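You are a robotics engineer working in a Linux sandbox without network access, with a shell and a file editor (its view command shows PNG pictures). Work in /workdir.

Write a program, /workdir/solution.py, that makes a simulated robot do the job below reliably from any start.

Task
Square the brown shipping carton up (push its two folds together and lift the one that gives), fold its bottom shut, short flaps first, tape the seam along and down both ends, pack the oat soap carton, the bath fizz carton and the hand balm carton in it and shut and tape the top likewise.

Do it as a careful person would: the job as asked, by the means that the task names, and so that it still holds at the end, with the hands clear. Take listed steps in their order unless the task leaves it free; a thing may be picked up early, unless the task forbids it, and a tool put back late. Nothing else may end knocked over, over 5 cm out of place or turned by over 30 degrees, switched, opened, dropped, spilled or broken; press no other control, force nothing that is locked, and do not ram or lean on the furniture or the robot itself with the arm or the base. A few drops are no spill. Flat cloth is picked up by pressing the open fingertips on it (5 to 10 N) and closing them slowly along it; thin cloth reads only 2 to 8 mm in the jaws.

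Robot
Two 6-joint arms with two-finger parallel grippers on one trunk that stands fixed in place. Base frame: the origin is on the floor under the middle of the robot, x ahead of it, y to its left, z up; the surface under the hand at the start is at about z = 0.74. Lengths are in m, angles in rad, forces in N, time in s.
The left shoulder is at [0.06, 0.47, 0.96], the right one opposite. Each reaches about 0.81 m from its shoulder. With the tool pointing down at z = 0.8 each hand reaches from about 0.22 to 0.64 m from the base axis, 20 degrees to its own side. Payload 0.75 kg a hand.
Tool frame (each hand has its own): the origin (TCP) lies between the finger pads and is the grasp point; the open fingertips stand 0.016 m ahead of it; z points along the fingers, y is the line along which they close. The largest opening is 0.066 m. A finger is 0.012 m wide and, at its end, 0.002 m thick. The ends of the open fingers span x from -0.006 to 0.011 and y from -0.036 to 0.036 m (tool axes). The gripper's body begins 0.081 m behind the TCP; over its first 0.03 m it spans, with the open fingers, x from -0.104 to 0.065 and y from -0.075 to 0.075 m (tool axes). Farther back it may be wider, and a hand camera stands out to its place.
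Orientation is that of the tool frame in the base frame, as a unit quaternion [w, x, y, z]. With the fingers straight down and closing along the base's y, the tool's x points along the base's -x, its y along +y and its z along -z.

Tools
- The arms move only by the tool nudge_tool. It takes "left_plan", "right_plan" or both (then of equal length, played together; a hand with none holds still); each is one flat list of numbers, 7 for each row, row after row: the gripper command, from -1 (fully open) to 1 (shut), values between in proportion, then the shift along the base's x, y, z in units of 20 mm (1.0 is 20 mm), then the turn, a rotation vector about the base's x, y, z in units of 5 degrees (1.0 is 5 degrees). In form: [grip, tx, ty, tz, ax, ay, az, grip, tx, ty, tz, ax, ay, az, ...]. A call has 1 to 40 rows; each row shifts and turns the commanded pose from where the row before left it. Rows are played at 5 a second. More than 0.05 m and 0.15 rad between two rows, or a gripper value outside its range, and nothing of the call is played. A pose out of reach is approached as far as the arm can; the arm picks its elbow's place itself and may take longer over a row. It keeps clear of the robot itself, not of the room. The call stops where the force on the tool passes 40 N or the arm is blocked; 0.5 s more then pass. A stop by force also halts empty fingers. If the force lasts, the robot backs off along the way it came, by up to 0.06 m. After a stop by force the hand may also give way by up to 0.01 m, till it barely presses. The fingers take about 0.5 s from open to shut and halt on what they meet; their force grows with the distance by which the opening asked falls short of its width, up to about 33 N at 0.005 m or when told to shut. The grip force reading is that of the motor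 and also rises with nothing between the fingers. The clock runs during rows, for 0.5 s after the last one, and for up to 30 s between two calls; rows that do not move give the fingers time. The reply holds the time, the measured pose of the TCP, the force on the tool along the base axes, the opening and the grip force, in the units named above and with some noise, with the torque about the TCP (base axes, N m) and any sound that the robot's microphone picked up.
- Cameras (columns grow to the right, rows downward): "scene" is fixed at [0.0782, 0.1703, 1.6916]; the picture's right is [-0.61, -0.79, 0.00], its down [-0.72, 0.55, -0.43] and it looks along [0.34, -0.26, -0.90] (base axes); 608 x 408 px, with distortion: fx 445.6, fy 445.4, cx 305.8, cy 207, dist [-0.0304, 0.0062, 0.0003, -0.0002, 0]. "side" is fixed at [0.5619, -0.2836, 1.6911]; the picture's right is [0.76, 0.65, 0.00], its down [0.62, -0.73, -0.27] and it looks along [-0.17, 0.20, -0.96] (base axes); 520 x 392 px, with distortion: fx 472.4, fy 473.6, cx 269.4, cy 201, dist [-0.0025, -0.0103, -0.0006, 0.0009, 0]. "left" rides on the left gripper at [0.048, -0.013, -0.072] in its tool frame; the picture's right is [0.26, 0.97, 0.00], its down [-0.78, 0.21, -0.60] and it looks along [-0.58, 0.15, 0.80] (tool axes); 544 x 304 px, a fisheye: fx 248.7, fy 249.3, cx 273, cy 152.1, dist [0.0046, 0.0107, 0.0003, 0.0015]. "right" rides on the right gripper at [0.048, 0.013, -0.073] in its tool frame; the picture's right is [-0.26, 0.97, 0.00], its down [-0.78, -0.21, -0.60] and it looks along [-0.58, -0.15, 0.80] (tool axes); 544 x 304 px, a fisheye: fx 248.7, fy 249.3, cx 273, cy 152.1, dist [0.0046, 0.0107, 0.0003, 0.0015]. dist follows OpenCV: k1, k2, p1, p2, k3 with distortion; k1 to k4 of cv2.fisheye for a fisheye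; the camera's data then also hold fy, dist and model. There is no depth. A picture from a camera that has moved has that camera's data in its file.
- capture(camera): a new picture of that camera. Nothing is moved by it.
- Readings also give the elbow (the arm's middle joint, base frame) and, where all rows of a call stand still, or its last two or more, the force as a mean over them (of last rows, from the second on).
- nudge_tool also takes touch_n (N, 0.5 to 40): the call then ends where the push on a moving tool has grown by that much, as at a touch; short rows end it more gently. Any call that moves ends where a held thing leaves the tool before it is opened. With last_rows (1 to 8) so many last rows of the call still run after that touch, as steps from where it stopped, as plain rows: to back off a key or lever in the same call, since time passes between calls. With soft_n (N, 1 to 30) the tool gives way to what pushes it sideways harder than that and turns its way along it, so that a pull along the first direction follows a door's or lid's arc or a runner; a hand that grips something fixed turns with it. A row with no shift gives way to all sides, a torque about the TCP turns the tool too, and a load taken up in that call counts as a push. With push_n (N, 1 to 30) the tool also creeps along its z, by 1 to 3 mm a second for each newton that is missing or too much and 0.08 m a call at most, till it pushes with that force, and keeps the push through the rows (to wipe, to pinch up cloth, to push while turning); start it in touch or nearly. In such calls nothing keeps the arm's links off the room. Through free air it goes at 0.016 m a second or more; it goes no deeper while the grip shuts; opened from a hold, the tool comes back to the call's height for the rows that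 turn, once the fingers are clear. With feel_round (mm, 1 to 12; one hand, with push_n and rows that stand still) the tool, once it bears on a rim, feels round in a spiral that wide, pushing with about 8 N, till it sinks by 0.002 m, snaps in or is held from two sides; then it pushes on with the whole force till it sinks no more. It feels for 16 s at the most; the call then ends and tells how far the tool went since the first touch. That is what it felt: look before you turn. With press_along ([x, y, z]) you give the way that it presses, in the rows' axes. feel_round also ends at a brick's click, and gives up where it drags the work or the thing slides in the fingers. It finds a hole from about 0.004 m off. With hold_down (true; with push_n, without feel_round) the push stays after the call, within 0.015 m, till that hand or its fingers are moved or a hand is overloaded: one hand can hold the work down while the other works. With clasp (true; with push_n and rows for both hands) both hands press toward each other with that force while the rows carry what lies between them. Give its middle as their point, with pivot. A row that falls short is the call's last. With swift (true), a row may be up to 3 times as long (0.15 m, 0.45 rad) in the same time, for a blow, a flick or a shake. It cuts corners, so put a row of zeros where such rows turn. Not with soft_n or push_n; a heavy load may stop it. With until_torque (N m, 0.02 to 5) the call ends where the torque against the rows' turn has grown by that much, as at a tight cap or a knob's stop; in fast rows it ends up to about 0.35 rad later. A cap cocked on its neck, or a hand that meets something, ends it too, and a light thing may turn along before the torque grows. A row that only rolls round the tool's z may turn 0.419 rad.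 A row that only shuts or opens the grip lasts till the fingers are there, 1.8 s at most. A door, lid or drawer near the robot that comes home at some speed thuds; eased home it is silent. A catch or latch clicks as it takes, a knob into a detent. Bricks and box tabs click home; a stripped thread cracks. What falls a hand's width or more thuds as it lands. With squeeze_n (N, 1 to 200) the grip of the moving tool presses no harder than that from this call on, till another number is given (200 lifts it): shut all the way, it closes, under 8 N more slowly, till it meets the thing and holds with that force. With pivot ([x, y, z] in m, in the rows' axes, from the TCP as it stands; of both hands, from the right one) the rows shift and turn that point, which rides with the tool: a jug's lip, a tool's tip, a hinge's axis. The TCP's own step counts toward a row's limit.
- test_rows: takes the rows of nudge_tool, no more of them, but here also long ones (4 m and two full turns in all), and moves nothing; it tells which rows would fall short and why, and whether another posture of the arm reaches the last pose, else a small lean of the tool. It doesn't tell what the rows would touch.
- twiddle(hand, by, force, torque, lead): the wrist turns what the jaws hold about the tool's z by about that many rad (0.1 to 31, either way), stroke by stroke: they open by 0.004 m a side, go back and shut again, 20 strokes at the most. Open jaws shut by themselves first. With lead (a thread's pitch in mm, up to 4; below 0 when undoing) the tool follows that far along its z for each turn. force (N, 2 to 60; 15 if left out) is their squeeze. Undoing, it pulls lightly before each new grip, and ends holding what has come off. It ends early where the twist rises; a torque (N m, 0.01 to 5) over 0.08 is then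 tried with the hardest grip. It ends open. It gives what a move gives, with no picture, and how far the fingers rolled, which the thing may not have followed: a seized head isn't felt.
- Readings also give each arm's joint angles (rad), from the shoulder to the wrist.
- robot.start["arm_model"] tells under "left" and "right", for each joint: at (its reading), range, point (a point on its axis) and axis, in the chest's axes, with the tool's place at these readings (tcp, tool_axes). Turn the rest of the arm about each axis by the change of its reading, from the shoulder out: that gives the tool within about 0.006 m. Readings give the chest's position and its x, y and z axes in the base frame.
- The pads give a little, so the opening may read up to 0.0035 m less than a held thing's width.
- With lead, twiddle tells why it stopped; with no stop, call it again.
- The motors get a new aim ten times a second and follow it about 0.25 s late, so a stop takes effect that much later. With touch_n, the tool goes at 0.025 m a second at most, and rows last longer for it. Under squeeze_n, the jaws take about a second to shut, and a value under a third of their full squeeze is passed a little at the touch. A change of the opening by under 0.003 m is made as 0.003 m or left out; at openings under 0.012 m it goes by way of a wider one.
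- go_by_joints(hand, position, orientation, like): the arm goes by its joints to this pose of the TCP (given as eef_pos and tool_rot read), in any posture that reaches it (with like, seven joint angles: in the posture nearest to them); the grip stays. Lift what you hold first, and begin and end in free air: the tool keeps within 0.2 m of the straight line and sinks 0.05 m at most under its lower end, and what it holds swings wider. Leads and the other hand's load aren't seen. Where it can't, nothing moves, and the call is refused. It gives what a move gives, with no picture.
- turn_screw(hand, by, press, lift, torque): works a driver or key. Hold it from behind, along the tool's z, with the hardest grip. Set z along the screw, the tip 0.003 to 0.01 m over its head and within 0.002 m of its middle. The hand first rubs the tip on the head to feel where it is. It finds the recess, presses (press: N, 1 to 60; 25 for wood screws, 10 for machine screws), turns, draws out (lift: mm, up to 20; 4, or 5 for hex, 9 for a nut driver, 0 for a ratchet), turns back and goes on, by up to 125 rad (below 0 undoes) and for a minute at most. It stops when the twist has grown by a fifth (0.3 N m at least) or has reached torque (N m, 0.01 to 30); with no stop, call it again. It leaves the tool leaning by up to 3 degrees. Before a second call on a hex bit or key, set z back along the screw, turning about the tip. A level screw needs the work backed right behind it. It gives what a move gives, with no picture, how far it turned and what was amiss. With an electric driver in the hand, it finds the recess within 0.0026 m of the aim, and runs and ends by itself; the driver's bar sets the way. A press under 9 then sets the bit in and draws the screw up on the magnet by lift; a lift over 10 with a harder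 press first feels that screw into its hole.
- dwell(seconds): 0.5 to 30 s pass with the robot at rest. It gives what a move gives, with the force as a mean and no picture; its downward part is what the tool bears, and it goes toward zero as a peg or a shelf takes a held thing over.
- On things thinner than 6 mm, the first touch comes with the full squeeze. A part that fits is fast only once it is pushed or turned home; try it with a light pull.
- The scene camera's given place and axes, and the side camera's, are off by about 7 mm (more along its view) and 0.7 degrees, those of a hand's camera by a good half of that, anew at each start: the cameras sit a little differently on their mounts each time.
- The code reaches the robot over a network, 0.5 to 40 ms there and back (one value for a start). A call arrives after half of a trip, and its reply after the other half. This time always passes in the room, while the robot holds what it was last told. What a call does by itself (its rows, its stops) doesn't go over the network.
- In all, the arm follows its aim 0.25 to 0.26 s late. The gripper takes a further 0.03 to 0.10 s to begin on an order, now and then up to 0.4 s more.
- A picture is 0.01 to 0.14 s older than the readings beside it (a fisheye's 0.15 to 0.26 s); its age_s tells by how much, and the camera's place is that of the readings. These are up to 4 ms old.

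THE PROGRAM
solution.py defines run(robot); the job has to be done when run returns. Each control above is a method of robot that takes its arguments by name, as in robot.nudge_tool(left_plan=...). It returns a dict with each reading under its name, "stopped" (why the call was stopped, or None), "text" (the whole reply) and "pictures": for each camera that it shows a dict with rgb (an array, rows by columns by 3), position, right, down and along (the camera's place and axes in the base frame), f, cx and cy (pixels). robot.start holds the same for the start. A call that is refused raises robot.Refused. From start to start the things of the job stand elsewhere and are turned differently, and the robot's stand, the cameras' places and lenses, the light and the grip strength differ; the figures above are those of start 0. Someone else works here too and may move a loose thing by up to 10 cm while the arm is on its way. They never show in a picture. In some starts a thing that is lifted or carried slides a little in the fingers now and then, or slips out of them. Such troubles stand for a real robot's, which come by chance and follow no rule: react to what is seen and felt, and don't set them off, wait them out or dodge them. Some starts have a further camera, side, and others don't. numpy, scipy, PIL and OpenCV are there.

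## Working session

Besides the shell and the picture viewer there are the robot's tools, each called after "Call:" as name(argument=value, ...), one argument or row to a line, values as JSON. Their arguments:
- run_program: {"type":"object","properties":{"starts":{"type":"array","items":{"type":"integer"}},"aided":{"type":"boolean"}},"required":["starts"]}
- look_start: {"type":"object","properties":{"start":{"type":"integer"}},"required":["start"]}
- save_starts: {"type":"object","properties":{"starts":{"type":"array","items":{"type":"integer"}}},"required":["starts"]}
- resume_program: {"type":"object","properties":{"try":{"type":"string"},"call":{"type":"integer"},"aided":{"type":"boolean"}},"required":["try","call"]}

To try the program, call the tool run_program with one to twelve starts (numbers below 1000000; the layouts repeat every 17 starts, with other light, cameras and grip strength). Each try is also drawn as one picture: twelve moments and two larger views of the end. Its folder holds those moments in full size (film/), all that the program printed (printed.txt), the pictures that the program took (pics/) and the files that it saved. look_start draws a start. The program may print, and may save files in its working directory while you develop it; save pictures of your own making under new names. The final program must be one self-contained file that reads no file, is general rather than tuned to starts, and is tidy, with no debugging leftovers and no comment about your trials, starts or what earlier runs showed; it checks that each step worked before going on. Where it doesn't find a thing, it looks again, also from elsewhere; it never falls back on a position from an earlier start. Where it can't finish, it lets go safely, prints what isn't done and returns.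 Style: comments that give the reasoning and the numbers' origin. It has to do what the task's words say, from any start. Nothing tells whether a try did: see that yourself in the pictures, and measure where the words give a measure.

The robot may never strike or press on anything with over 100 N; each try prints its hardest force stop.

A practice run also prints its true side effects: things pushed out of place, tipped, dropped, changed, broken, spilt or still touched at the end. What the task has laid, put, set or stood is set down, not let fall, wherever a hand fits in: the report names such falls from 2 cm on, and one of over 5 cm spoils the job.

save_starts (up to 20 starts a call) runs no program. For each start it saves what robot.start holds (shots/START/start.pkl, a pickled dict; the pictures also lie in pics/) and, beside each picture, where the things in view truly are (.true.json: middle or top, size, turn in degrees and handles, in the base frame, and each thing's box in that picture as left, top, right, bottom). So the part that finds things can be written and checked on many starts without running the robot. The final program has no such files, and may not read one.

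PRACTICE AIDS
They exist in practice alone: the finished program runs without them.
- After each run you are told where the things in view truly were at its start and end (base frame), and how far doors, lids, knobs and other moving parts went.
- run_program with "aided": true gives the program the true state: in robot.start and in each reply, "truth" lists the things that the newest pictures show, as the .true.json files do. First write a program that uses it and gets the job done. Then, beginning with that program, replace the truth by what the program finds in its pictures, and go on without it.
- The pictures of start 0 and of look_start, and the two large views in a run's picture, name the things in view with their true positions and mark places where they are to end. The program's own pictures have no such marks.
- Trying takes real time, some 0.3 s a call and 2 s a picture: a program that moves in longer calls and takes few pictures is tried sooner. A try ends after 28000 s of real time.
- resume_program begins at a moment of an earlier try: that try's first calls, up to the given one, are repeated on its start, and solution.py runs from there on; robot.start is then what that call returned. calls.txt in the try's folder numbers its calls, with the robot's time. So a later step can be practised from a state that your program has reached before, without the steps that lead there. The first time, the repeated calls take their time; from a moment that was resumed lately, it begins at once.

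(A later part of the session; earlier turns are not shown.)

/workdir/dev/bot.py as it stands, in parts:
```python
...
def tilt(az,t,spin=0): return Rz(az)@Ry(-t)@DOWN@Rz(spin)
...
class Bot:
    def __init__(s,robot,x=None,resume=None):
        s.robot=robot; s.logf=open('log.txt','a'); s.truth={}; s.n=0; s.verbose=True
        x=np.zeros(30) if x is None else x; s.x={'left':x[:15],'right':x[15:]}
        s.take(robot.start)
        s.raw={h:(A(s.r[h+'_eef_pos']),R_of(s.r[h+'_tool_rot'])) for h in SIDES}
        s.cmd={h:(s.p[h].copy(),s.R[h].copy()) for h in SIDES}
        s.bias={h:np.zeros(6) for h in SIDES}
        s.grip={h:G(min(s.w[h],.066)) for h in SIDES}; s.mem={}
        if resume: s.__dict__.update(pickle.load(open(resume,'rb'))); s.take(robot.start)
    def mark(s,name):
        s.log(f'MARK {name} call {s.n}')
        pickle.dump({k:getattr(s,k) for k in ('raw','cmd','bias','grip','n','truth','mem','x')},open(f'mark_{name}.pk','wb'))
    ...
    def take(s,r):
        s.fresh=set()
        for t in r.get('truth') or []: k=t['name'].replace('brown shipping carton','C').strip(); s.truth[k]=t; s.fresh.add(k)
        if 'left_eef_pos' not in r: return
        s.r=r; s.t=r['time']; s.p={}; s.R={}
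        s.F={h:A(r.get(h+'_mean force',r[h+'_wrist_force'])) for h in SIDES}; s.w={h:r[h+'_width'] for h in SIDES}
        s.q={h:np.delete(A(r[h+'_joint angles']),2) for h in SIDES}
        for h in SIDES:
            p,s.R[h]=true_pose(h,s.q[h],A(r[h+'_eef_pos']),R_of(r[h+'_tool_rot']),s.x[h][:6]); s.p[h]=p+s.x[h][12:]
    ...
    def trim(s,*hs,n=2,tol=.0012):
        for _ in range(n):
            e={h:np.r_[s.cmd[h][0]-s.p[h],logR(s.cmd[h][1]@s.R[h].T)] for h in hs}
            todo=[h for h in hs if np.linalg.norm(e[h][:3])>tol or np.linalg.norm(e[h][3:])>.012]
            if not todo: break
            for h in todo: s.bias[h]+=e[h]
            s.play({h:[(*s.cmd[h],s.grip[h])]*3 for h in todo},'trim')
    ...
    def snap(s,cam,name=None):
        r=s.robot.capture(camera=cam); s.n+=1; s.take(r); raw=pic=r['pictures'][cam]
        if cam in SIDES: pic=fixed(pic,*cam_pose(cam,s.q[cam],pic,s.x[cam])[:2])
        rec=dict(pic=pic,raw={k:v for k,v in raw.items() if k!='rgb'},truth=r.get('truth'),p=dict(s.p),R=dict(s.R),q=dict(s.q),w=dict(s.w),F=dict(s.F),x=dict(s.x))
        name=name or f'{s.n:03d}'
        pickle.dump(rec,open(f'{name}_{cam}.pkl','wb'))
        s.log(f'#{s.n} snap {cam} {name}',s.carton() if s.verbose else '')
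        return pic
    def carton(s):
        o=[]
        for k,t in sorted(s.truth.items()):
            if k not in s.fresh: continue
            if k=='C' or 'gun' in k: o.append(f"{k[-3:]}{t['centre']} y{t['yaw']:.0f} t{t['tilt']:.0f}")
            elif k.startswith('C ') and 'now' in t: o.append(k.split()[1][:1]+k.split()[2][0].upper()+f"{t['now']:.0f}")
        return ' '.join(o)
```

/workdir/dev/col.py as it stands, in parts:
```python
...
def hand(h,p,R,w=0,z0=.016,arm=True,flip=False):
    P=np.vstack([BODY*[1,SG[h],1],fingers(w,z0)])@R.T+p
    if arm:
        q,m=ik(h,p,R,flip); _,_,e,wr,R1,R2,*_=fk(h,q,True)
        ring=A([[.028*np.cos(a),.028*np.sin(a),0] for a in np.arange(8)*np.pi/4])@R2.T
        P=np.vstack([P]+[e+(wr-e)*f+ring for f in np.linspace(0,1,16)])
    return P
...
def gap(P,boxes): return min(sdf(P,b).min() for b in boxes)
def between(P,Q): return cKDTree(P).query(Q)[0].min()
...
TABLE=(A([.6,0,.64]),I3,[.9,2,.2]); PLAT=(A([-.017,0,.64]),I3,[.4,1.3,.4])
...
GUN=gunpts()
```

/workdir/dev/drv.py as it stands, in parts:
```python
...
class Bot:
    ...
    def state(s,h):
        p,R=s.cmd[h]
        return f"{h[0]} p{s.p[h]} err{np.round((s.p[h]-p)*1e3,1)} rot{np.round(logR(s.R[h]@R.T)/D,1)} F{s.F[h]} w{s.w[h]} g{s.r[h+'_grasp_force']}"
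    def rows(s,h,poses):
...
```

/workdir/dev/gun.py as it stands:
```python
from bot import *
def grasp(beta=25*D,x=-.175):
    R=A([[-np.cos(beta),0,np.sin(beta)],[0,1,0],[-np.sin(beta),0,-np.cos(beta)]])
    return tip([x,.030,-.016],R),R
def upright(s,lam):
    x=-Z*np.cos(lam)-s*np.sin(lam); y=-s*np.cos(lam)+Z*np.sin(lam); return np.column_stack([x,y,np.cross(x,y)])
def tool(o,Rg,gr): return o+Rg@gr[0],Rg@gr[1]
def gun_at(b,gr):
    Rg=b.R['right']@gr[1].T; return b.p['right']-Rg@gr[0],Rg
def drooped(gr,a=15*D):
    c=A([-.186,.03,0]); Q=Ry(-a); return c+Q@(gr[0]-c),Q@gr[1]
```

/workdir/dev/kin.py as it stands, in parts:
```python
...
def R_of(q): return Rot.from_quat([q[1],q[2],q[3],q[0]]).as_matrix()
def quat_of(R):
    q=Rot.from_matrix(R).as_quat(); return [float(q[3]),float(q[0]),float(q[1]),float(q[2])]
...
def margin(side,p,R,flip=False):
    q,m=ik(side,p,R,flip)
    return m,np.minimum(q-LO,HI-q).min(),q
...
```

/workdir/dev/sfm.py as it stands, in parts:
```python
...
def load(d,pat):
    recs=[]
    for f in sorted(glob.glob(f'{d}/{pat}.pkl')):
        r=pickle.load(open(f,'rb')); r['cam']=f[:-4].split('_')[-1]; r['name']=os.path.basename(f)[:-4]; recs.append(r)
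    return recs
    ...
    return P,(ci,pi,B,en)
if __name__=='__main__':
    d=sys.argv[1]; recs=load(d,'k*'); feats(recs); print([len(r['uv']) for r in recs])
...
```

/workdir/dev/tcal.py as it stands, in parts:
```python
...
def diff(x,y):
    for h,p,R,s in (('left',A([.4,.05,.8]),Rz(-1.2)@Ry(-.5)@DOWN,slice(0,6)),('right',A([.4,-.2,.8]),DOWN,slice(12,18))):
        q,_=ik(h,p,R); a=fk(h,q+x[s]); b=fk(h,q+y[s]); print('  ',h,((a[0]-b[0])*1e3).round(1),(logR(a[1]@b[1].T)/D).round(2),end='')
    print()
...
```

```bash
cd /workdir; cat > dev/dry.py <<'E'
"""dry run: a robot that does just what it is told"""
from col import *
import sys,importlib.util,os
class Dry:
    def __init__(s,mark):
        m=pickle.load(open(mark,'rb')); s.pose={h:(m['raw'][h][0].copy(),m['raw'][h][1].copy()) for h in SIDES}; s.g=dict(m['grip']); s.flip={h:False for h in SIDES}; s.start=s.reply(); s.dry=True
    def reply(s):
        r={'time':0,'stopped':None,'text':''}
        for h in SIDES:
            p,R=s.pose[h]; r.update({h+'_eef_pos':p,h+'_tool_rot':quat_of(R),h+'_wrist_force':[0,0,0],h+'_width':(1-s.g[h])*.033,h+'_grasp_force':0,h+'_joint angles':np.insert(ik(h,p,R,s.flip[h])[0],2,0)})
        return r
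    def nudge_tool(s,**k):
        for h in SIDES:
            for row in A(k.get(h+'_plan',[])).reshape(-1,7):
                assert np.linalg.norm(row[1:4])*.02<.05 and np.linalg.norm(row[4:])*5*D<.15,row
                p,R=s.pose[h]; s.pose[h]=(p+row[1:4]*.02,rv(row[4:]*5*D)@R); s.g[h]=row[0]
        return s.reply()
    def dwell(s,**k): return s.reply()
    def go_by_joints(s,hand,position,orientation,like): s.pose[hand]=(A(position),R_of(orientation)); s.flip[hand]=like[5]<0; return s.reply()
if __name__=='__main__':
    os.makedirs('/tmp/dry',exist_ok=True); os.chdir('/tmp/dry'); open('log.txt','w')
    sp=importlib.util.spec_from_file_location('s','/workdir/solution.py'); m=importlib.util.module_from_spec(sp); sp.loader.exec_module(m)
    old=Bot.play
    def play(s,paths,tag='',**kw):
        n=len(next(iter(paths.values()))); out=[]; pts={}
        for h in SIDES:
            v=paths.get(h,[(*s.cmd[h],s.grip[h])]*n); fl=s.q[h][4]<0
            pts[h]=[hand(h,p,R,(1-g)*.033,-.012,flip=fl) for p,R,g in v]
            if h in paths:
                M=[margin(h,p,R,fl) for p,R,g in v]; Q=A([m[2] for m in M])/D
                out.append(f"{h[0]}: reach {min(m[0] for m in M)*1e3:.0f} joint {min(m[1] for m in M)/D:.0f} q5 {np.abs(Q[:,4]).min():.0f} dq {np.abs(np.diff(Q,axis=0)).max() if n>1 else 0:.0f} "+' '.join(f'{k} {min(gap(P,o) for P in pts[h])*1e3:.0f}' for k,o in dict(tab=[TABLE],plat=[PLAT],**s.mem.get('obs',{})).items()))
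        if 'gr' in s.mem:
            gp,gR=s.mem['gr']; GP=(GUN-gp)@gR; v=paths.get('right',[(*s.cmd['right'],0)]*n)
            pts['right']=[np.vstack([P,GP@R.T+p]) for P,(p,R,g) in zip(pts['right'],v)]
        print(tag or s.n,' | '.join(out),'hh %.0f'%(1e3*min(between(a,b) for a,b in zip(pts['left'],pts['right']))))
        return old(s,paths,tag,**kw)
    Bot.play=play; Bot.snap=lambda *a,**k:None; Bot.trim=lambda *a,**k:None; Bot.mark=lambda *a:None
    m.run(Dry(m.MARK))
E
cat > solution.py <<'E'
import sys; sys.path.insert(0,'/workdir/dev')
from col import *
MARK='/workdir/runs/020_start8/mark_short.pk'
def run(robot):
    b=Bot(robot,None,MARK); b.n=91
    def pinch(c,yaw,up=0,g=1):
        Rc=Rz(yaw); P=lambda *a:A([*c,.917])+Rc@A(a)
        RL=tilt(yaw,30*D); RR=tilt(yaw+np.pi,20*D,np.pi)
        return (tip(P(-.07,.077,.05+up),RL),RL,g),(tip(P(.06,-.077,.05+up),RR),RR,g)
    c0,y0=(.3178,-.1415),-67.5*D; c1,y1=(.35,-.15),-30*D
    b.go2(*pinch(c0,y0,.06,G(.04)),hold=1,tag='over'); b.trim('left','right'); b.go2(*pinch(c0,y0,0,G(.04)),hold=2,tag='down'); b.trim('left','right')
    b.go2(*pinch(c0,y0),hold=3,tag='pinch'); b.snap('side','p')
    b.go2(*pinch(c0,y0,.02),step=.005,tag='lift')
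    path=[pinch(A(c0)+(A(c1)-c0)*f,y0+(y1-y0)*f,.02) for f in np.linspace(0,1,16)]
    b.play({'left':[p[0] for p in path],'right':[p[1] for p in path]},'yaw')
    b.go2(*pinch(c1,y1,.0),step=.005,hold=2,tag='set'); b.trim('left','right'); b.snap('side','q')
    b.go2(*pinch(c1,y1,0,G(.04)),hold=2,tag='open'); b.go2(*pinch(c1,y1,.07,G(.04)),hold=1,tag='up'); b.snap('side','r'); b.mark('yawed')
    yaw=y1; o=A([*c1,.917])
    if b.truth.get('C') and not hasattr(robot,'dry'):
        f,k=A(b.truth['C front bottom flap']['centre']),A(b.truth['C back bottom flap']['centre']); o[:2]=(f+k)[:2]/2; yaw=b.truth['C']['yaw']*D
    Rc=Rz(yaw); P=lambda u,v,z:o+Rc@A([u,v,z]); b.mem.update(o=o,yaw=yaw); b.log(o,yaw/D)
    R={'left':tilt(yaw-45*D,35*D),'right':tilt(yaw+90*D,25*D,-90*D)}; sg={'left':1,'right':-1}; U={'left':-.03,'right':.06}
    def at(h,phi,r=.055,t=.006,g=1):
        f=phi*D; return (tip(P(U[h],sg[h]*(.077-r*np.sin(f)+t*np.cos(f)),r*np.cos(f)+t*np.sin(f)),R[h]),R[h],g)
    both=lambda *a,**k:(at('left',*a,**k),at('right',*a,**k))
    b.go2(*both(0,r=.11,t=.035),tag='out'); b.go2(*both(0,t=.035),hold=1,tag='beside'); b.go2(*both(0,t=.012),hold=2,tag='near'); b.trim('left','right')
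    b.play({h:[at(h,f) for f in np.linspace(0,90,19)]+[at(h,90)]*2 for h in SIDES},'fold'); b.snap('side','s')
    b.go('right',at('right',90,t=-.006)[0],step=.004,hold=2,tag='press'); b.snap('side','t'); b.mark('folded')
    b.go('left',tip(P(-.045,0,.008),R['left']),g=G(.03),step=.004,tag='spread'); b.go('left',g=-1,hold=2); b.snap('side','u')
    b.go('left',tip(P(-.045,0,-.008),R['left']),step=.004,hold=2,tag='hold'); b.snap('side','v')
    b.go('right',at('right',90,t=.1)[0],step=.012,hold=2,tag='leave'); b.snap('side','w'); b.snap('right','w'); b.mark('held')
E
python3 dev/dry.py
```

```text
over l: reach 52 joint 42 q5 51 dq 6 tab 237 plat 147 | r: reach 191 joint 47 q5 75 dq 7 tab 237 plat 210 hh 113
down l: reach 61 joint 42 q5 53 dq 4 tab 243 plat 197 | r: reach 219 joint 51 q5 68 dq 4 tab 247 plat 161 hh 113
pinch l: reach 77 joint 42 q5 53 dq 0 tab 243 plat 200 | r: reach 243 joint 58 q5 68 dq 0 tab 247 plat 169 hh 113
lift l: reach 69 joint 42 q5 53 dq 1 tab 247 plat 203 | r: reach 231 joint 54 q5 69 dq 1 tab 251 plat 173 hh 113
yaw l: reach 66 joint 41 q5 54 dq 4 tab 263 plat 188 | r: reach 134 joint 35 q5 72 dq 4 tab 267 plat 187 hh 113
set l: reach 67 joint 41 q5 60 dq 1 tab 243 plat 169 | r: reach 136 joint 36 q5 88 dq 1 tab 247 plat 231 hh 113
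open l: reach 73 joint 41 q5 60 dq 0 tab 243 plat 169 | r: reach 143 joint 38 q5 88 dq 0 tab 247 plat 224 hh 113
up l: reach 44 joint 41 q5 64 dq 5 tab 266 plat 192 | r: reach 108 joint 26 q5 92 dq 4 tab 271 plat 241 hh 113
out l: reach 46 joint 42 q5 56 dq 2 tab 300 plat 237 | r: reach 111 joint -4 q5 62 dq 353 tab 304 plat 247 hh 119
beside l: reach 72 joint 43 q5 48 dq 3 tab 245 plat 215 | r: reach 245 joint 42 q5 51 dq 4 tab 251 plat 203 hh 167
near l: reach 78 joint 41 q5 49 dq 0 tab 245 plat 207 | r: reach 253 joint 45 q5 51 dq 0 tab 251 plat 208 hh 126
fold l: reach 59 joint 32 q5 45 dq 1 tab 196 plat 148 | r: reach 223 joint 45 q5 41 dq 1 tab 202 plat 186 hh 34
press r: reach 228 joint 48 q5 39 dq 1 tab 190 plat 175 hh 36
spread l: reach 61 joint 32 q5 44 dq 1 tab 196 plat 134 hh 31
105 l: reach 61 joint 32 q5 44 dq 0 tab 198 plat 123 hh 31
hold l: reach 62 joint 31 q5 42 dq 0 tab 182 plat 111 hh 21
leave r: reach 179 joint 49 q5 41 dq 2 tab 202 plat 186 hh 6
```

```bash
cd /workdir; sed -i "s/RR=tilt(yaw+np.pi,20\*D,np.pi)/RR=tilt(yaw+np.pi,20*D,0)/; s/'right':.06}/'right':.075}/; s/b.go('right',at('right',90,t=.1)\[0\]/b.go('right',at('right',90,r=-.03,t=.1)[0]/" solution.py; python3 dev/dry.py
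```

```text
over l: reach 52 joint 42 q5 51 dq 6 tab 237 plat 147 | r: reach 189 joint 47 q5 76 dq 4 tab 237 plat 213 hh 85
down l: reach 61 joint 42 q5 53 dq 4 tab 243 plat 197 | r: reach 219 joint 51 q5 68 dq 4 tab 247 plat 161 hh 99
pinch l: reach 77 joint 42 q5 53 dq 0 tab 243 plat 200 | r: reach 243 joint 58 q5 68 dq 0 tab 247 plat 169 hh 99
lift l: reach 69 joint 42 q5 53 dq 1 tab 247 plat 203 | r: reach 231 joint 54 q5 69 dq 1 tab 251 plat 173 hh 99
yaw l: reach 66 joint 41 q5 54 dq 4 tab 263 plat 188 | r: reach 134 joint 35 q5 72 dq 4 tab 267 plat 187 hh 99
set l: reach 67 joint 41 q5 60 dq 1 tab 243 plat 169 | r: reach 136 joint 36 q5 88 dq 1 tab 247 plat 231 hh 99
open l: reach 73 joint 41 q5 60 dq 0 tab 243 plat 169 | r: reach 143 joint 38 q5 88 dq 0 tab 247 plat 224 hh 99
up l: reach 44 joint 41 q5 64 dq 5 tab 266 plat 192 | r: reach 108 joint 26 q5 92 dq 4 tab 271 plat 241 hh 99
out l: reach 51 joint 43 q5 56 dq 9 tab 300 plat 237 | r: reach 121 joint 31 q5 63 dq 5 tab 306 plat 254 hh 109
beside l: reach 72 joint 43 q5 48 dq 3 tab 245 plat 215 | r: reach 238 joint 39 q5 52 dq 4 tab 251 plat 209 hh 172
near l: reach 78 joint 41 q5 49 dq 0 tab 245 plat 207 | r: reach 246 joint 42 q5 51 dq 0 tab 251 plat 214 hh 133
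fold l: reach 59 joint 32 q5 45 dq 1 tab 196 plat 148 | r: reach 217 joint 42 q5 42 dq 1 tab 202 plat 191 hh 42
press r: reach 222 joint 45 q5 40 dq 1 tab 190 plat 180 hh 43
spread l: reach 61 joint 32 q5 44 dq 1 tab 196 plat 134 hh 31
105 l: reach 61 joint 32 q5 44 dq 0 tab 198 plat 123 hh 31
hold l: reach 62 joint 31 q5 42 dq 0 tab 182 plat 111 hh 21
leave r: reach 228 joint 43 q5 41 dq 2 tab 199 plat 187 hh 24
```

Call:
resume_program(
  try="020_start8",
  call=91,
  aided=true,
)

```text
start 8: the program ran to its end; ended at 171 s after 34 calls; force stops 0; side effects: carton front bottom is still touched; picture: runs/021_start8/film.png
truly, at the start (base frame, m): brown shipping carton middle [0.401, -0.083, 0.742], turned -76.0 degrees; oat soap carton middle [0.41, 0.243, 0.764], turned -52.0 degrees; brown shipping carton inside top [0.358, -0.094, 0.818], turned -76.0 degrees; bath fizz carton middle [0.484, 0.281, 0.768], turned -52.0 degrees; hand balm carton middle [0.545, 0.334, 0.765], turned -52.0 degrees; green work board middle [0.48, 0.284, 0.744], turned -52.0 degrees; brown shipping carton left bottom flap middle [0.31, -0.069, 0.748], turned to 0.0 degrees (shut 90.0, open 0.0); brown shipping carton front bottom flap middle [0.315, -0.104, 0.742], turned to 0.0 degrees (shut 90.0, open 0.0); brown shipping carton left wall middle [0.392, -0.049, 0.748], turned to 2.0 degrees (shut 90.0, open 0.0); brown shipping carton left top flap middle [0.475, -0.028, 0.748], turned to 0.0 degrees (shut 90.0, open 0.0); brown shipping carton back bottom flap middle [0.351, -0.25, 0.751], turned to 0.0 degrees (shut 90.0, open 0.0); brown shipping carton front top flap middle [0.487, -0.062, 0.742], turned to 0.0 degrees (shut 90.0, open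 0.0); brown shipping carton back wall middle [0.437, -0.228, 0.751], turned to 178.0 degrees (shut 90.0, open 0.0); brown shipping carton right bottom flap middle [0.363, -0.283, 0.744], turned to -0.0 degrees (shut 90.0, open 0.0); brown shipping carton right wall middle [0.446, -0.263, 0.744], turned to 2.0 degrees (shut 90.0, open 0.0); brown shipping carton back top flap middle [0.523, -0.207, 0.751], turned to 0.0 degrees (shut 90.0, open 0.0)
truly, at the end (base frame, m): brown shipping carton middle [0.338, -0.301, 0.887], turned 18.0 degrees; oat soap carton middle [0.41, 0.243, 0.764], turned -52.0 degrees; brown shipping carton inside top [0.312, -0.223, 0.92], turned 18.0 degrees; bath fizz carton middle [0.484, 0.281, 0.768], turned -52.0 degrees; hand balm carton middle [0.545, 0.334, 0.765], turned -52.0 degrees; brown shipping carton back bottom flap middle [0.292, -0.143, 0.954], turned to 1.4 degrees (shut 90.0, open 0.0); brown shipping carton front bottom flap middle [0.334, -0.288, 0.975], turned to 1.5 degrees (shut 90.0, open 0.0); brown shipping carton back wall middle [0.295, -0.155, 0.865], turned to 92.3 degrees (shut 90.0, open 0.0); brown shipping carton right bottom flap middle [0.386, -0.194, 0.936], turned to 69.5 degrees (shut 90.0, open 0.0); brown shipping carton left bottom flap middle [0.243, -0.245, 0.933], turned to 74.3 degrees (shut 90.0, open 0.0); brown shipping carton back top flap middle [0.299, -0.166, 0.778], turned to -0.2 degrees (shut 90.0, open 0.0); brown shipping carton left wall middle [0.21, -0.263, 0.876], turned to 87.7 degrees (shut 90.0, open 0.0); brown shipping carton left top flap middle [0.214, -0.274, 0.792], turned to 0.0 degrees (shut 90.0, open 0.0); brown shipping carton front top flap middle [0.341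, -0.312, 0.799], turned to 1.4 degrees (shut 90.0, open 0.0); red tape gun middle [0.464, -0.5, 0.769], turned 25.0 degrees
truly, parts that move: brown shipping carton left bottom flap turns from 90 (shut) to 0 (open) degrees: 0 at the start, 0 to 131.7 on the way, 74.3 at the end; brown shipping carton front bottom flap turns from 90 (shut) to 0 (open) degrees: 0 at the start, -0.6 to 9.8 on the way, 1.5 at the end; brown shipping carton left wall turns from 90 (shut) to 0 (open) degrees: 2 at the start, 2 to 90.3 on the way, 87.7 at the end; brown shipping carton left top flap turns from 90 (shut) to 0 (open) degrees: 0 at the start, 0 to 0 on the way, 0 at the end; brown shipping carton back bottom flap turns from 90 (shut) to 0 (open) degrees: 0 at the start, -2.6 to 6.7 on the way, 1.4 at the end; brown shipping carton front top flap turns from 90 (shut) to 0 (open) degrees: 0 at the start, 0 to 5.1 on the way, 1.4 at the end; brown shipping carton back wall turns from 90 (shut) to 0 (open) degrees: 178 at the start, 89.7 to 178 on the way, 92.3 at the end; brown shipping carton right bottom flap turns from 90 (shut) to 0 (open) degrees: -0 at the start, -0 to 128.8 on the way, 69.5 at the end
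```

```bash
cd /workdir; ./st
```

```text
#92 over t128 l[0.358 -0.043 1.040] e[-1 -3 -1][-0 1 -1] F[-3 3 -2] w40 | r[0.274 -0.231 1.044] e[2 1 2][-0 1 -0] F[2 1 -0] w40 
#95 down t132 l[0.359 -0.038 0.980] e[0 2 -1][1 -0 0] F[2 -3 0] w40 | r[0.271 -0.232 0.988] e[-1 -1 6][0 -1 -0] F[0 0 1] w40 
#98 pinch t136 l[0.358 -0.039 0.980] e[-1 1 -1][0 0 -0] F[-0 0 -0] w2 | r[0.271 -0.232 0.980] e[-1 -0 -2][0 0 0] F[0 0 1] w2 
#99 snap side p C[0.244, -0.171, 0.866] y-68 t89 bB-0 bT1 bW90 fB1 fT1 lB73 lT0 lW90 rB70 rT-0 rW90
#100 lift t137 l[0.358 -0.039 0.993] e[-1 1 -7][1 1 -0] F[-1 1 -2] w2 | r[0.270 -0.232 0.993] e[-2 -1 -9][-1 1 -0] F[2 0 -2] w2 
#101 yaw t141 l[0.318 -0.042 1.003] e[-3 3 2][0 -1 -1] F[-2 3 -3] w2 | r[0.366 -0.248 0.998] e[-2 2 -4][-0 1 -0] F[-3 -1 -0] w2 
#102 set t143 l[0.320 -0.043 0.990] e[-1 1 9][-0 -1 -0] F[0 -0 -0] w2 | r[0.368 -0.248 0.983] e[0 1 1][0 1 0] F[0 0 1] w2 
#105 snap side q C[0.309, -0.214, 0.866] y-30 t89 bB-1 bT1 bW91 fB1 fT5 lB73 lT0 lW89 rB70 rT-0 rW89
#106 open t148 l[0.321 -0.044 0.978] e[-0 0 -2][0 0 -0] F[-0 1 0] w40 | r[0.367 -0.248 0.980] e[-1 2 -2][0 0 1] F[1 0 1] w40 
#107 up t149 l[0.322 -0.044 1.044] e[1 0 -7][1 0 0] F[-2 4 -2] w40 | r[0.369 -0.251 1.040] e[0 -1 -12][-1 1 -1] F[-0 -1 -2] w40 
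#108 snap side r C[0.311, -0.21, 0.866] y-30 t90 bB-1 bT1 bW92 fB1 fT1 lB73 lT0 lW88 rB69 rT-0 rW88
MARK yawed call 108
[ 0.35  -0.15   0.917] -29.999999999999996
#109 out t151 l[0.378 -0.028 1.034] e[0 1 -6][0 1 0] F[-2 3 -2] w0 | r[0.357 -0.292 1.037] e[1 -1 -4][-1 0 -0] F[2 1 1] w0 
#110 beside t152 l[0.378 -0.030 0.986] e[0 -1 1][-0 1 -0] F[1 -1 0] w0 | r[0.355 -0.293 0.989] e[-0 -3 2][-1 -1 0] F[-1 0 1] w0 
#111 near t154 l[0.365 -0.047 0.979] e[-2 2 -6][0 1 -0] F[-2 3 -1] w0 | r[0.363 -0.275 0.982] e[-4 -5 -4][-1 0 -0] F[-2 -1 -0] w0 
#114 fold t161 l[0.346 -0.097 0.937] e[14 11 1][1 -0 1] F[-6 18 4] w0 | r[0.435 -0.246 0.963] e[34 -33 26][2 -4 -7] F[3 -20 22] w0 
#115 snap side s C[0.374, -0.257, 0.866] y19 t90 bB7 bT3 bW90 fB9 fT1 lB74 lT0 lW90 rB70 rT-0 rW90
#116 press t162 r[0.438 -0.246 0.955] e[38 -34 29][2 -4 -8] F[5 -20 23] w0 
#117 snap side t C[0.376, -0.257, 0.866] y20 t90 bB7 bT4 bW90 fB9 fT1 lB74 lT0 lW90 rB70 rT-0 rW90
MARK folded call 117
#118 spread t164 l[0.317 -0.109 0.934] e[9 10 -5][1 1 2] F[-8 20 4] w30 
#119  t166 l[0.318 -0.109 0.934] e[9 9 -5][1 2 3] F[-7 19 3] w66 
#120 snap side u C[0.377, -0.26, 0.866] y20 t90 bB6 bT1 bW90 fB10 fT3 lB75 lT0 lW90 rB71 rT-0 rW90
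#121 hold t168 l[0.320 -0.112 0.929] e[11 6 7][-0 1 4] F[-7 19 11] w66 
#122 snap side v C[0.379, -0.263, 0.866] y21 t90 bB2 bT-1 bW90 fB10 fT5 lB75 lT0 lW90 rB71 rT-0 rW90
#123 leave t171 r[0.360 -0.286 1.024] e[2 0 -8][-0 1 -0] F[0 -0 -1] w0 
#124 snap side w C[0.338, -0.301, 0.887] y18 t98 bB1 bT-0 bW92 fB2 fT1 lB74 lT0 lW88 rB70 rT-0 rW88
#125 snap right w C[0.338, -0.301, 0.887] y18 t98 bB1 bT-0 bW92 fB2 fT1 lB74 lT0 lW88 rB70 rT-0 rW88
MARK held call 125
```

```bash
cd /workdir; python3 - <<'E'
import cv2,glob
f=sorted(glob.glob('runs/021_start8/film/*')); print([x.split('/')[-1] for x in f])
E
ls runs/021_start8/pics | tr '\n' ' '; python3 mont.py last '*side*' 4 0.6
```

```text
['00_97s.png', '01_103s.png', '02_109s.png', '03_116s.png', '04_123s.png', '05_131s.png', '06_137s.png', '07_145s.png', '08_154s.png', '09_162s.png', '10_171s.png', '11_171s.png']
117_side.json 117_side.png 126_side.json 126_side.png 134_side.json 134_side.png 137_side.json 137_side.png 145_side.json 145_side.png 148_side.json 148_side.png 151_side.json 151_side.png 153_side.json 153_side.png 156_side.json 156_side.png 157_right.json 157_right.png 
```

View /workdir/runs/021_start8/film.png

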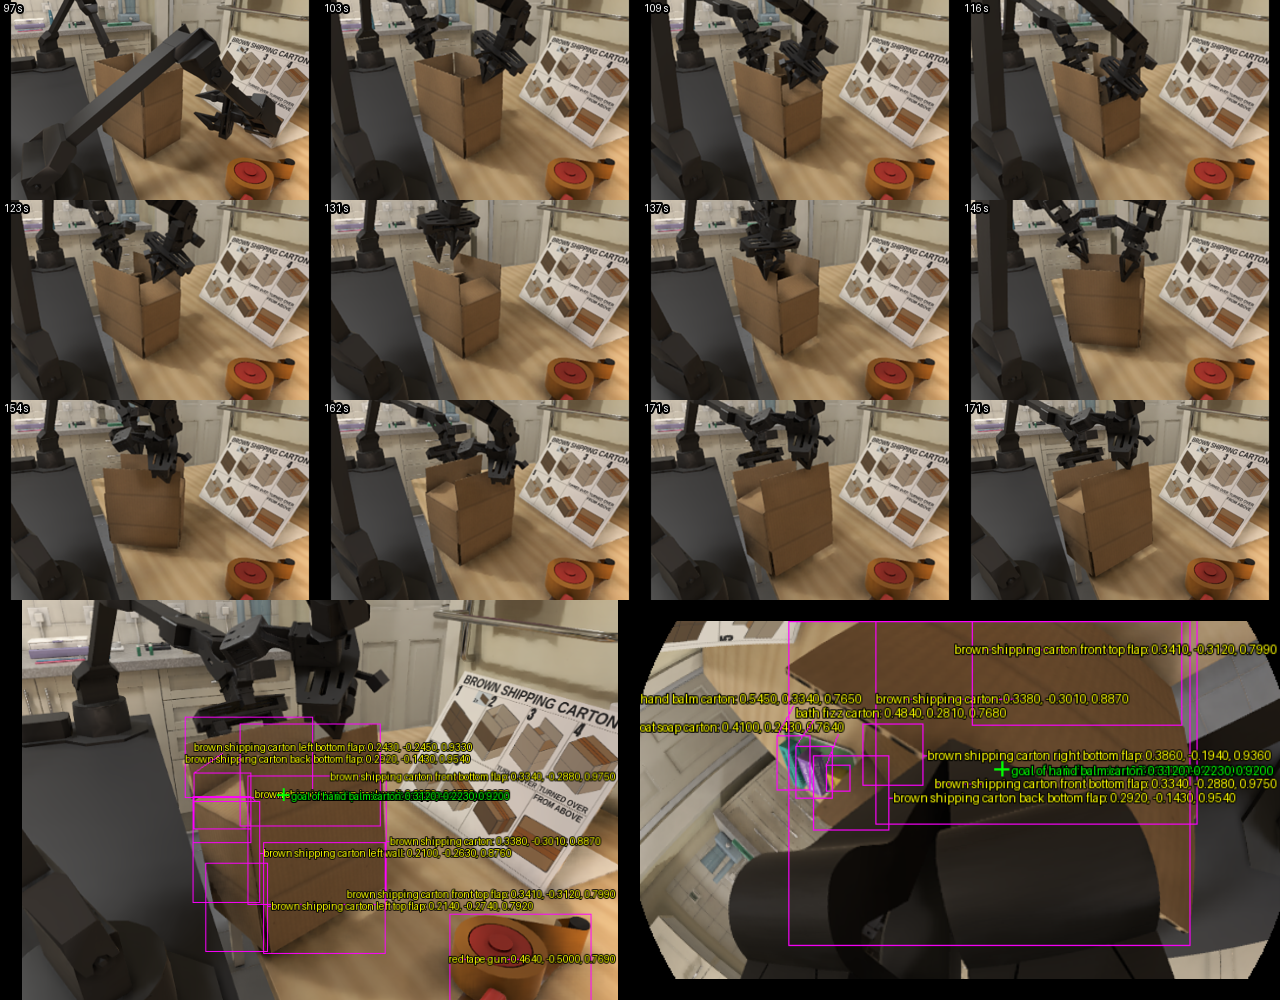

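```bash
cd /workdir
cat > solution.py <<'E'
import sys; sys.path.insert(0,'/workdir/dev')
from col import *
MARK='/workdir/runs/021_start8/mark_yawed.pk'
def run(robot):
    b=Bot(robot,None,MARK)
    yaw=-30*D; o=A([.351,-.147,.917]); Rc=Rz(yaw); P=lambda u,v,z:o+Rc@A([u,v,z]); b.mem.update(o=o,yaw=yaw)
    b.go('left',P(-.1,.25,.2),tilt(yaw-45*D,35*D),1,tag='away')
    for sg in (1,-1):
        R=tilt(yaw+np.pi,-sg*8*D,90*D)
        def at(phi,r=.05,t=.004):
            f=phi*D; return (tip(P(sg*(.112-r*np.sin(f)+t*np.cos(f)),0,-.004+r*np.cos(f)+t*np.sin(f)),R),R,1)
        b.go('right',at(90,t=.1)[0],R,1,tag='over'); b.go('right',at(90,t=.04)[0],hold=2); b.trim('right')
        for a,c in ((70,120),(120,140),(140,150),(150,160),(160,170)):
            b.play({'right':[at(f) for f in np.linspace(a,c,int(abs(c-a)/5)+1)]+[at(c)]*2},f'to{c}'); b.snap('side',f'a{c}')
            if np.linalg.norm(b.F['right'])>10: break
        b.play({'right':[at(f) for f in np.linspace(c,70,10)]+[at(90,t=.1)]*0},'back'); b.go('right',at(90,t=.1)[0],hold=2); b.snap('side',f'b{sg}')
    b.mark('short')
E
python3 dev/dry.py
```

```text
away l: reach 61 joint 47 q5 59 dq 11 tab 321 plat 247 hh 117
over r: reach 89 joint 28 q5 84 dq 7 tab 299 plat 280 hh 164
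110 r: reach 99 joint 43 q5 76 dq 4 tab 239 plat 238 hh 163
to120 r: reach 124 joint 48 q5 66 dq 1 tab 177 plat 192 hh 175
to140 r: reach 139 joint 47 q5 64 dq 1 tab 163 plat 189 hh 192
to150 r: reach 140 joint 46 q5 63 dq 0 tab 157 plat 189 hh 206
to160 r: reach 138 joint 45 q5 63 dq 0 tab 153 plat 190 hh 213
to170 r: reach 136 joint 45 q5 62 dq 0 tab 150 plat 193 hh 220
back r: reach 124 joint 45 q5 62 dq 2 tab 150 plat 189 hh 175
117 r: reach 89 joint 39 q5 76 dq 4 tab 239 plat 240 hh 164
over r: reach 91 joint 37 q5 88 dq 3 tab 299 plat 225 hh 117
119 r: reach 111 joint 41 q5 78 dq 4 tab 239 plat 172 hh 118
to120 r: reach 138 joint 51 q5 68 dq 1 tab 177 plat 123 hh 126
to140 r: reach 153 joint 50 q5 65 dq 1 tab 163 plat 107 hh 147
to150 r: reach 159 joint 50 q5 64 dq 1 tab 157 plat 99 hh 154
to160 r: reach 161 joint 50 q5 63 dq 1 tab 153 plat 91 hh 157
to170 r: reach 163 joint 49 q5 63 dq 1 tab 150 plat 84 hh 160
back r: reach 138 joint 49 q5 63 dq 2 tab 150 plat 84 hh 126
126 r: reach 100 joint 37 q5 78 dq 4 tab 239 plat 171 hh 117
```

```bash
cd /workdir; python3 - <<'E'
s=open('solution.py').read()
s=s.replace("R=tilt(yaw+np.pi,-sg*8*D,90*D)","R=tilt(yaw+np.pi,-sg*8*D,90*D); k=np.sign(R[:,0]@Rc[:,1]); R=R@Ry(-10*D)")
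s=s.replace("t*np.cos(f)),0,-.004","t*np.cos(f)),-k*.018,-.004").replace("r=.05,t=.004","r=.045,t=.004")
s=s.replace("    b.go('left',P(-.1","    b.mem['obs']={'long':[(P(0,v,.038),Rc,[.22,.0035,.076]) for v in (-.077,.077)]}\n    b.go('left',P(-.1")
open('solution.py','w').write(s)
E
python3 dev/dry.py | cut -c1-100
```

```text
away l: reach 61 joint 47 q5 59 dq 11 tab 321 plat 247 long 68 hh 117
over r: reach 105 joint 28 q5 75 dq 7 tab 295 plat 284 long 57 hh 161
110 r: reach 116 joint 54 q5 64 dq 4 tab 235 plat 236 long 26 hh 171
to120 r: reach 142 joint 51 q5 54 dq 1 tab 176 plat 193 long 9 hh 179
to140 r: reach 155 joint 50 q5 52 dq 1 tab 163 plat 191 long 9 hh 191
to150 r: reach 156 joint 49 q5 52 dq 0 tab 158 plat 191 long 4 hh 202
to160 r: reach 155 joint 48 q5 51 dq 0 tab 154 plat 192 long 0 hh 208
to170 r: reach 153 joint 48 q5 51 dq 1 tab 152 plat 194 long -1 hh 214
back r: reach 142 joint 48 q5 51 dq 1 tab 152 plat 191 long -1 hh 179
117 r: reach 105 joint 51 q5 64 dq 4 tab 235 plat 237 long 26 hh 161
over r: reach 108 joint 49 q5 76 dq 2 tab 295 plat 222 long 66 hh 120
119 r: reach 130 joint 53 q5 66 dq 4 tab 235 plat 171 long 29 hh 120
to120 r: reach 158 joint 54 q5 56 dq 1 tab 176 plat 124 long 9 hh 130
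to140 r: reach 172 joint 54 q5 54 dq 1 tab 163 plat 110 long 9 hh 144
to150 r: reach 177 joint 53 q5 53 dq 1 tab 158 plat 103 long 4 hh 149
to160 r: reach 179 joint 53 q5 52 dq 0 tab 154 plat 96 long 0 hh 151
to170 r: reach 181 joint 53 q5 51 dq 1 tab 152 plat 89 long -1 hh 153
back r: reach 158 joint 53 q5 51 dq 2 tab 152 plat 89 long -1 hh 130
126 r: reach 119 joint 49 q5 66 dq 4 tab 235 plat 169 long 29 hh 120
```

Call:
resume_program(
  try="021_start8",
  call=108,
  aided=true,
)

```text
start 8: the program ran to its end; ended at 192 s after 35 calls; force stops 0; side effects: none; picture: runs/022_start8/film.png
truly, at the start (base frame, m): brown shipping carton middle [0.401, -0.083, 0.742], turned -76.0 degrees; oat soap carton middle [0.41, 0.243, 0.764], turned -52.0 degrees; brown shipping carton inside top [0.358, -0.094, 0.818], turned -76.0 degrees; bath fizz carton middle [0.484, 0.281, 0.768], turned -52.0 degrees; hand balm carton middle [0.545, 0.334, 0.765], turned -52.0 degrees; green work board middle [0.48, 0.284, 0.744], turned -52.0 degrees; brown shipping carton left bottom flap middle [0.31, -0.069, 0.748], turned to 0.0 degrees (shut 90.0, open 0.0); brown shipping carton front bottom flap middle [0.315, -0.104, 0.742], turned to 0.0 degrees (shut 90.0, open 0.0); brown shipping carton left wall middle [0.392, -0.049, 0.748], turned to 2.0 degrees (shut 90.0, open 0.0); brown shipping carton left top flap middle [0.475, -0.028, 0.748], turned to 0.0 degrees (shut 90.0, open 0.0); brown shipping carton back bottom flap middle [0.351, -0.25, 0.751], turned to 0.0 degrees (shut 90.0, open 0.0); brown shipping carton front top flap middle [0.487, -0.062, 0.742], turned to 0.0 degrees (shut 90.0, open 0.0); brown shipping carton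 back wall middle [0.437, -0.228, 0.751], turned to 178.0 degrees (shut 90.0, open 0.0); brown shipping carton right bottom flap middle [0.363, -0.283, 0.744], turned to -0.0 degrees (shut 90.0, open 0.0); brown shipping carton right wall middle [0.446, -0.263, 0.744], turned to 2.0 degrees (shut 90.0, open 0.0); brown shipping carton back top flap middle [0.523, -0.207, 0.751], turned to 0.0 degrees (shut 90.0, open 0.0)
truly, at the end (base frame, m): brown shipping carton middle [0.258, -0.198, 0.866], turned -52.0 degrees; oat soap carton middle [0.41, 0.243, 0.764], turned -52.0 degrees; brown shipping carton inside top [0.319, -0.151, 0.911], turned -52.0 degrees; bath fizz carton middle [0.484, 0.281, 0.768], turned -52.0 degrees; hand balm carton middle [0.545, 0.334, 0.765], turned -52.0 degrees; brown shipping carton left bottom flap middle [0.275, -0.096, 0.915], turned to 87.1 degrees (shut 90.0, open 0.0); brown shipping carton back bottom flap middle [0.384, -0.109, 0.955], turned to -1.4 degrees (shut 90.0, open 0.0); brown shipping carton front bottom flap middle [0.259, -0.197, 0.955], turned to 1.0 degrees (shut 90.0, open 0.0); brown shipping carton left wall middle [0.253, -0.065, 0.866], turned to 87.4 degrees (shut 90.0, open 0.0); brown shipping carton right bottom flap middle [0.367, -0.212, 0.92], turned to 79.6 degrees (shut 90.0, open 0.0); brown shipping carton back wall middle [0.384, -0.109, 0.866], turned to 92.6 degrees (shut 90.0, open 0.0); brown shipping carton right wall middle [0.389, -0.242, 0.866], turned to 87.4 degrees (shut 90.0, open 0.0); brown shipping carton left top flap middle [0.253, -0.065, 0.782], turned to 0.3 degrees (shut 90.0, open 0.0); brown shipping carton back top flap middle [0.383, -0.11, 0.778], turned to 1.3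 degrees (shut 90.0, open 0.0); brown shipping carton front top flap middle [0.258, -0.198, 0.778], turned to -0.2 degrees (shut 90.0, open 0.0); brown shipping carton right top flap middle [0.389, -0.242, 0.782], turned to 0.0 degrees (shut 90.0, open 0.0)
truly, parts that move: brown shipping carton left bottom flap turns from 90 (shut) to 0 (open) degrees: 0 at the start, 0 to 142.2 on the way, 87.1 at the end; brown shipping carton front bottom flap turns from 90 (shut) to 0 (open) degrees: 0 at the start, -0.6 to 3.1 on the way, 1 at the end; brown shipping carton left wall turns from 90 (shut) to 0 (open) degrees: 2 at the start, 2 to 90.3 on the way, 87.4 at the end; brown shipping carton left top flap turns from 90 (shut) to 0 (open) degrees: 0 at the start, 0 to 0.3 on the way, 0.3 at the end; brown shipping carton back bottom flap turns from 90 (shut) to 0 (open) degrees: 0 at the start, -2.6 to 0 on the way, -1.4 at the end; brown shipping carton front top flap turns from 90 (shut) to 0 (open) degrees: 0 at the start, -0.5 to 5.1 on the way, -0.2 at the end; brown shipping carton back wall turns from 90 (shut) to 0 (open) degrees: 178 at the start, 89.7 to 178 on the way, 92.6 at the end; brown shipping carton right bottom flap turns from 90 (shut) to 0 (open) degrees: -0 at the start, -0 to 138.6 on the way, 79.6 at the end
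```

```bash
cd /workdir; ./st
```

```text
#109 away t151 l[0.395 0.118 1.104] e[5 -2 -13][1 2 0] F[1 -2 -1] w0 
#110 over t155 r[0.413 -0.171 1.023] e[-2 -5 -5][-1 -1 -0] F[-3 -2 -1] w0 
#111  t156 r[0.414 -0.169 0.969] e[-1 -3 1][-0 -1 -0] F[0 0 1] w0 
#114 to120 t162 r[0.419 -0.164 0.917] e[1 4 8][1 -0 0] F[-0 0 3] w0 
#115 snap side a120 C[0.311, -0.21, 0.866] y-30 t90 bB-1 bT1 bW92 fB1 fT1 lB73 lT0 lW88 rB108 rT-0 rW88
#116 to140 t164 r[0.426 -0.167 0.904] e[-0 6 7][1 -0 1] F[-1 0 4] w0 
#117 snap side a140 C[0.312, -0.21, 0.866] y-30 t90 bB-1 bT1 bW92 fB1 fT1 lB73 lT0 lW88 rB126 rT-0 rW88
#118 to150 t165 r[0.429 -0.169 0.898] e[-2 7 6][1 -0 1] F[-1 0 4] w0 
#119 snap side a150 C[0.312, -0.21, 0.866] y-30 t90 bB-1 bT1 bW92 fB1 fT1 lB73 lT0 lW88 rB135 rT-0 rW88
#120 to160 t167 r[0.435 -0.175 0.893] e[-2 4 5][0 0 0] F[-2 -1 3] w0 
#121 snap side a160 C[0.318, -0.214, 0.866] y-31 t90 bB-1 bT1 bW92 fB1 fT1 lB73 lT0 lW88 rB139 rT-0 rW88
#122 to170 t168 r[0.440 -0.180 0.887] e[-3 2 2][-0 0 0] F[-3 -1 2] w0 
#123 snap side a170 C[0.328, -0.221, 0.866] y-32 t90 bB-1 bT1 bW92 fB1 fT1 lB73 lT0 lW88 rB136 rT-0 rW88
#124 back t171 r[0.417 -0.167 0.935] e[-1 1 -12][-1 1 -0] F[0 -0 -1] w0 
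#125  t173 r[0.417 -0.166 1.017] e[2 0 -11][-1 1 -1] F[0 0 -1] w0 
#126 snap side b1 C[0.328, -0.222, 0.866] y-32 t90 bB-1 bT1 bW92 fB1 fT1 lB73 lT0 lW88 rB80 rT-0 rW88
#127 over t174 r[0.307 -0.099 1.023] e[5 3 -6][-1 0 -0] F[2 3 0] w0 
#128  t176 r[0.305 -0.100 0.974] e[3 2 6][1 -0 -0] F[0 0 1] w0 
#131 to120 t181 r[0.301 -0.099 0.915] e[2 1 6][1 -0 -0] F[1 0 8] w0 
#132 snap side a120 C[0.326, -0.217, 0.87] y-32 t90 bB-1 bT2 bW92 fB1 fT-0 lB132 lT0 lW88 rB80 rT-0 rW88
#133 to140 t183 r[0.293 -0.096 0.901] e[2 -1 4][0 -0 0] F[1 0 5] w0 
#134 snap side a140 C[0.312, -0.208, 0.881] y-32 t90 bB-1 bT2 bW92 fB1 fT-0 lB140 lT0 lW88 rB80 rT-0 rW88
#135 to150 t185 r[0.288 -0.093 0.895] e[2 -1 3][0 -0 0] F[1 0 5] w0 
#136 snap side a150 C[0.303, -0.202, 0.887] y-32 t91 bB-1 bT2 bW92 fB1 fT-0 lB142 lT0 lW88 rB80 rT-0 rW88
#137 to160 t186 r[0.285 -0.088 0.894] e[5 1 6][1 -1 0] F[1 -0 9] w0 
#138 snap side a160 C[0.295, -0.198, 0.889] y-34 t91 bB-1 bT2 bW93 fB1 fT-0 lB142 lT0 lW87 rB80 rT-0 rW87
#139 to170 t188 r[0.280 -0.084 0.894] e[6 1 9][1 -1 1] F[1 -2 12] w0 
#140 snap side a170 C[0.284, -0.194, 0.89] y-36 t91 bB-2 bT2 bW93 fB1 fT-0 lB142 lT0 lW87 rB80 rT-0 rW87
#141 back t190 r[0.297 -0.103 0.932] e[-2 -4 -16][-2 1 -0] F[1 1 -2] w0 
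#142  t192 r[0.300 -0.101 1.013] e[-3 1 -16][-2 1 0] F[-0 0 -1] w0 
#143 snap side b-1 C[0.258, -0.198, 0.866] y-52 t90 bB-1 bT1 bW93 fB1 fT-0 lB87 lT0 lW87 rB80 rT0 rW87
MARK short call 143
```

```bash
cd /workdir
cat > solution.py <<'E'
import sys; sys.path.insert(0,'/workdir/dev')
from col import *
MARK='/workdir/runs/021_start8/mark_yawed.pk'
def frame(b,o,yaw):
    if b.truth.get('C') and not hasattr(b.robot,'dry'):
        t=b.truth['C']; yaw=t['yaw']*D; o=A([*t['centre'][:2],o[2]])+Rz(yaw)@A([0,.077,0])
    b.mem.update(o=o,yaw=yaw); b.log('frame',o,yaw/D); Rc=Rz(yaw)
    return yaw,Rc,lambda u,v,z:o+Rc@A([u,v,z])
def run(robot):
    b=Bot(robot,None,MARK)
    yaw,Rc,P=frame(b,A([.351,-.147,.917]),-30*D)
    b.mem['obs']={'long':[(P(0,v,.038),Rc,[.22,.0035,.076]) for v in (-.077,.077)]}
    R={'left':tilt(yaw,22*D,-90*D),'right':tilt(yaw+np.pi,22*D,90*D)}; sg={'left':-1,'right':1}
    def at(h,phi,r=.05,t=.003,w=.066):
        f=phi*D; y=R[h][:,1]*np.sign(R[h][:,1]@Rc[:,0])*sg[h]
        return (tip(P(sg[h]*(.112-r*np.sin(f)+t*np.cos(f)),0,-.004+r*np.cos(f)+t*np.sin(f)),R[h])+y*w/2,R[h],G(w))
    both=lambda *a,**k:(at('left',*a,**k),at('right',*a,**k))
    b.go2(*both(90,t=.13),tag='over'); b.go2(*both(90,t=.04),hold=2,tag='near'); b.trim('left','right')
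    def sweep(a,c,**k):
        b.play({h:[at(h,f,**k) for f in np.linspace(a,c,int(abs(c-a)/5)+1)]+[at(h,c,**k)]*2 for h in SIDES},f'to{c}'); b.snap('side',f'a{c}')
    sweep(70,130); b.mark('s130')
    for f,w in ((140,.05),(148,.035),(155,.024),(160,.018)):
        b.go2(*both(f,w=w),step=.004,hold=3,tag=f'pinch{f}',squeeze_n=12); b.log(b.r['left_grasp_force'],b.r['right_grasp_force']); b.snap('side',f'p{f}')
    b.go2(*both(130),step=.006,hold=2,tag='open'); b.go2(*both(90,t=.02),step=.008,tag='up'); b.go2(*both(90,t=.13),hold=1,tag='up'); b.snap('side','up'); b.mark('short')
    yaw,Rc,P=frame(b,b.mem['o'],yaw); b.mem['obs']={}
    R={'left':tilt(yaw-45*D,35*D),'right':tilt(yaw+90*D,28*D,np.pi)}; sg={'left':1,'right':-1}; U={'left':0,'right':.015}
    def at(h,phi,r=.052,t=.006,u=0):
        f=phi*D; return (tip(P(U[h]+u,sg[h]*(.077-r*np.sin(f)+t*np.cos(f)),r*np.cos(f)+t*np.sin(f)),R[h]),R[h],1 if h=='left' else -1)
    b.go2(*both(0,r=.12,t=.045),tag='out'); b.go2(*both(0,t=.035),hold=1,tag='beside'); b.go2(*both(0,t=.014),hold=2,tag='near'); b.trim('left','right')
    sweep(0,30)
    if max(np.linalg.norm(b.F[h]) for h in SIDES)>12: return
    sweep(30,90); b.mark('folded')
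E
python3 dev/dry.py
```

```text
over l: reach -6 joint 9 q5 74 dq 7 tab 297 plat 201 long 52 | r: reach 37 joint 17 q5 100 dq 6 tab 299 plat 276 long 70 hh 69
near l: reach 4 joint 22 q5 75 dq 11 tab 209 plat 113 long 25 | r: reach 47 joint 21 q5 93 dq 5 tab 209 plat 255 long 25 hh 117
to130 l: reach 37 joint 26 q5 63 dq 1 tab 139 plat 46 long 5 | r: reach 78 joint 35 q5 83 dq 1 tab 139 plat 230 long 5 hh 117
pinch140 l: reach 52 joint 26 q5 62 dq 0 tab 138 plat 50 long 8 | r: reach 90 joint 34 q5 83 dq 0 tab 138 plat 234 long 8 hh 135
pinch148 l: reach 52 joint 26 q5 62 dq 0 tab 140 plat 55 long 6 | r: reach 91 joint 35 q5 82 dq 0 tab 140 plat 237 long 6 hh 132
pinch155 l: reach 52 joint 26 q5 62 dq 0 tab 141 plat 59 long 6 | r: reach 91 joint 34 q5 82 dq 0 tab 141 plat 241 long 6 hh 132
pinch160 l: reach 53 joint 26 q5 62 dq 0 tab 141 plat 60 long 8 | r: reach 91 joint 34 q5 82 dq 0 tab 141 plat 244 long 8 hh 134
open l: reach 53 joint 26 q5 62 dq 0 tab 135 plat 43 long 8 | r: reach 88 joint 34 q5 83 dq 1 tab 135 plat 229 long 8 hh 134
up l: reach 34 joint 27 q5 64 dq 2 tab 146 plat 52 long 8 | r: reach 80 joint 35 q5 84 dq 1 tab 146 plat 233 long 8 hh 117
up l: reach -6 joint 9 q5 76 dq 12 tab 211 plat 115 long 27 | r: reach 37 joint 17 q5 93 dq 5 tab 211 plat 256 long 27 hh 117
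out l: reach -2 joint 9 q5 57 dq 9 tab 305 plat 220 | r: reach 43 joint 18 q5 60 dq 8 tab 291 plat 223 hh 106
beside l: reach 49 joint 37 q5 52 dq 4 tab 242 plat 232 | r: reach 269 joint 28 q5 46 dq 5 tab 246 plat 161 hh 172
near l: reach 56 joint 36 q5 52 dq 0 tab 242 plat 224 | r: reach 281 joint 28 q5 45 dq 0 tab 246 plat 166 hh 134
to30 l: reach 43 joint 32 q5 53 dq 1 tab 238 plat 209 | r: reach 258 joint 25 q5 43 dq 1 tab 242 plat 168 hh 73
to90 l: reach 38 joint 26 q5 49 dq 1 tab 196 plat 169 | r: reach 250 joint 24 q5 35 dq 1 tab 200 plat 141 hh 32
```

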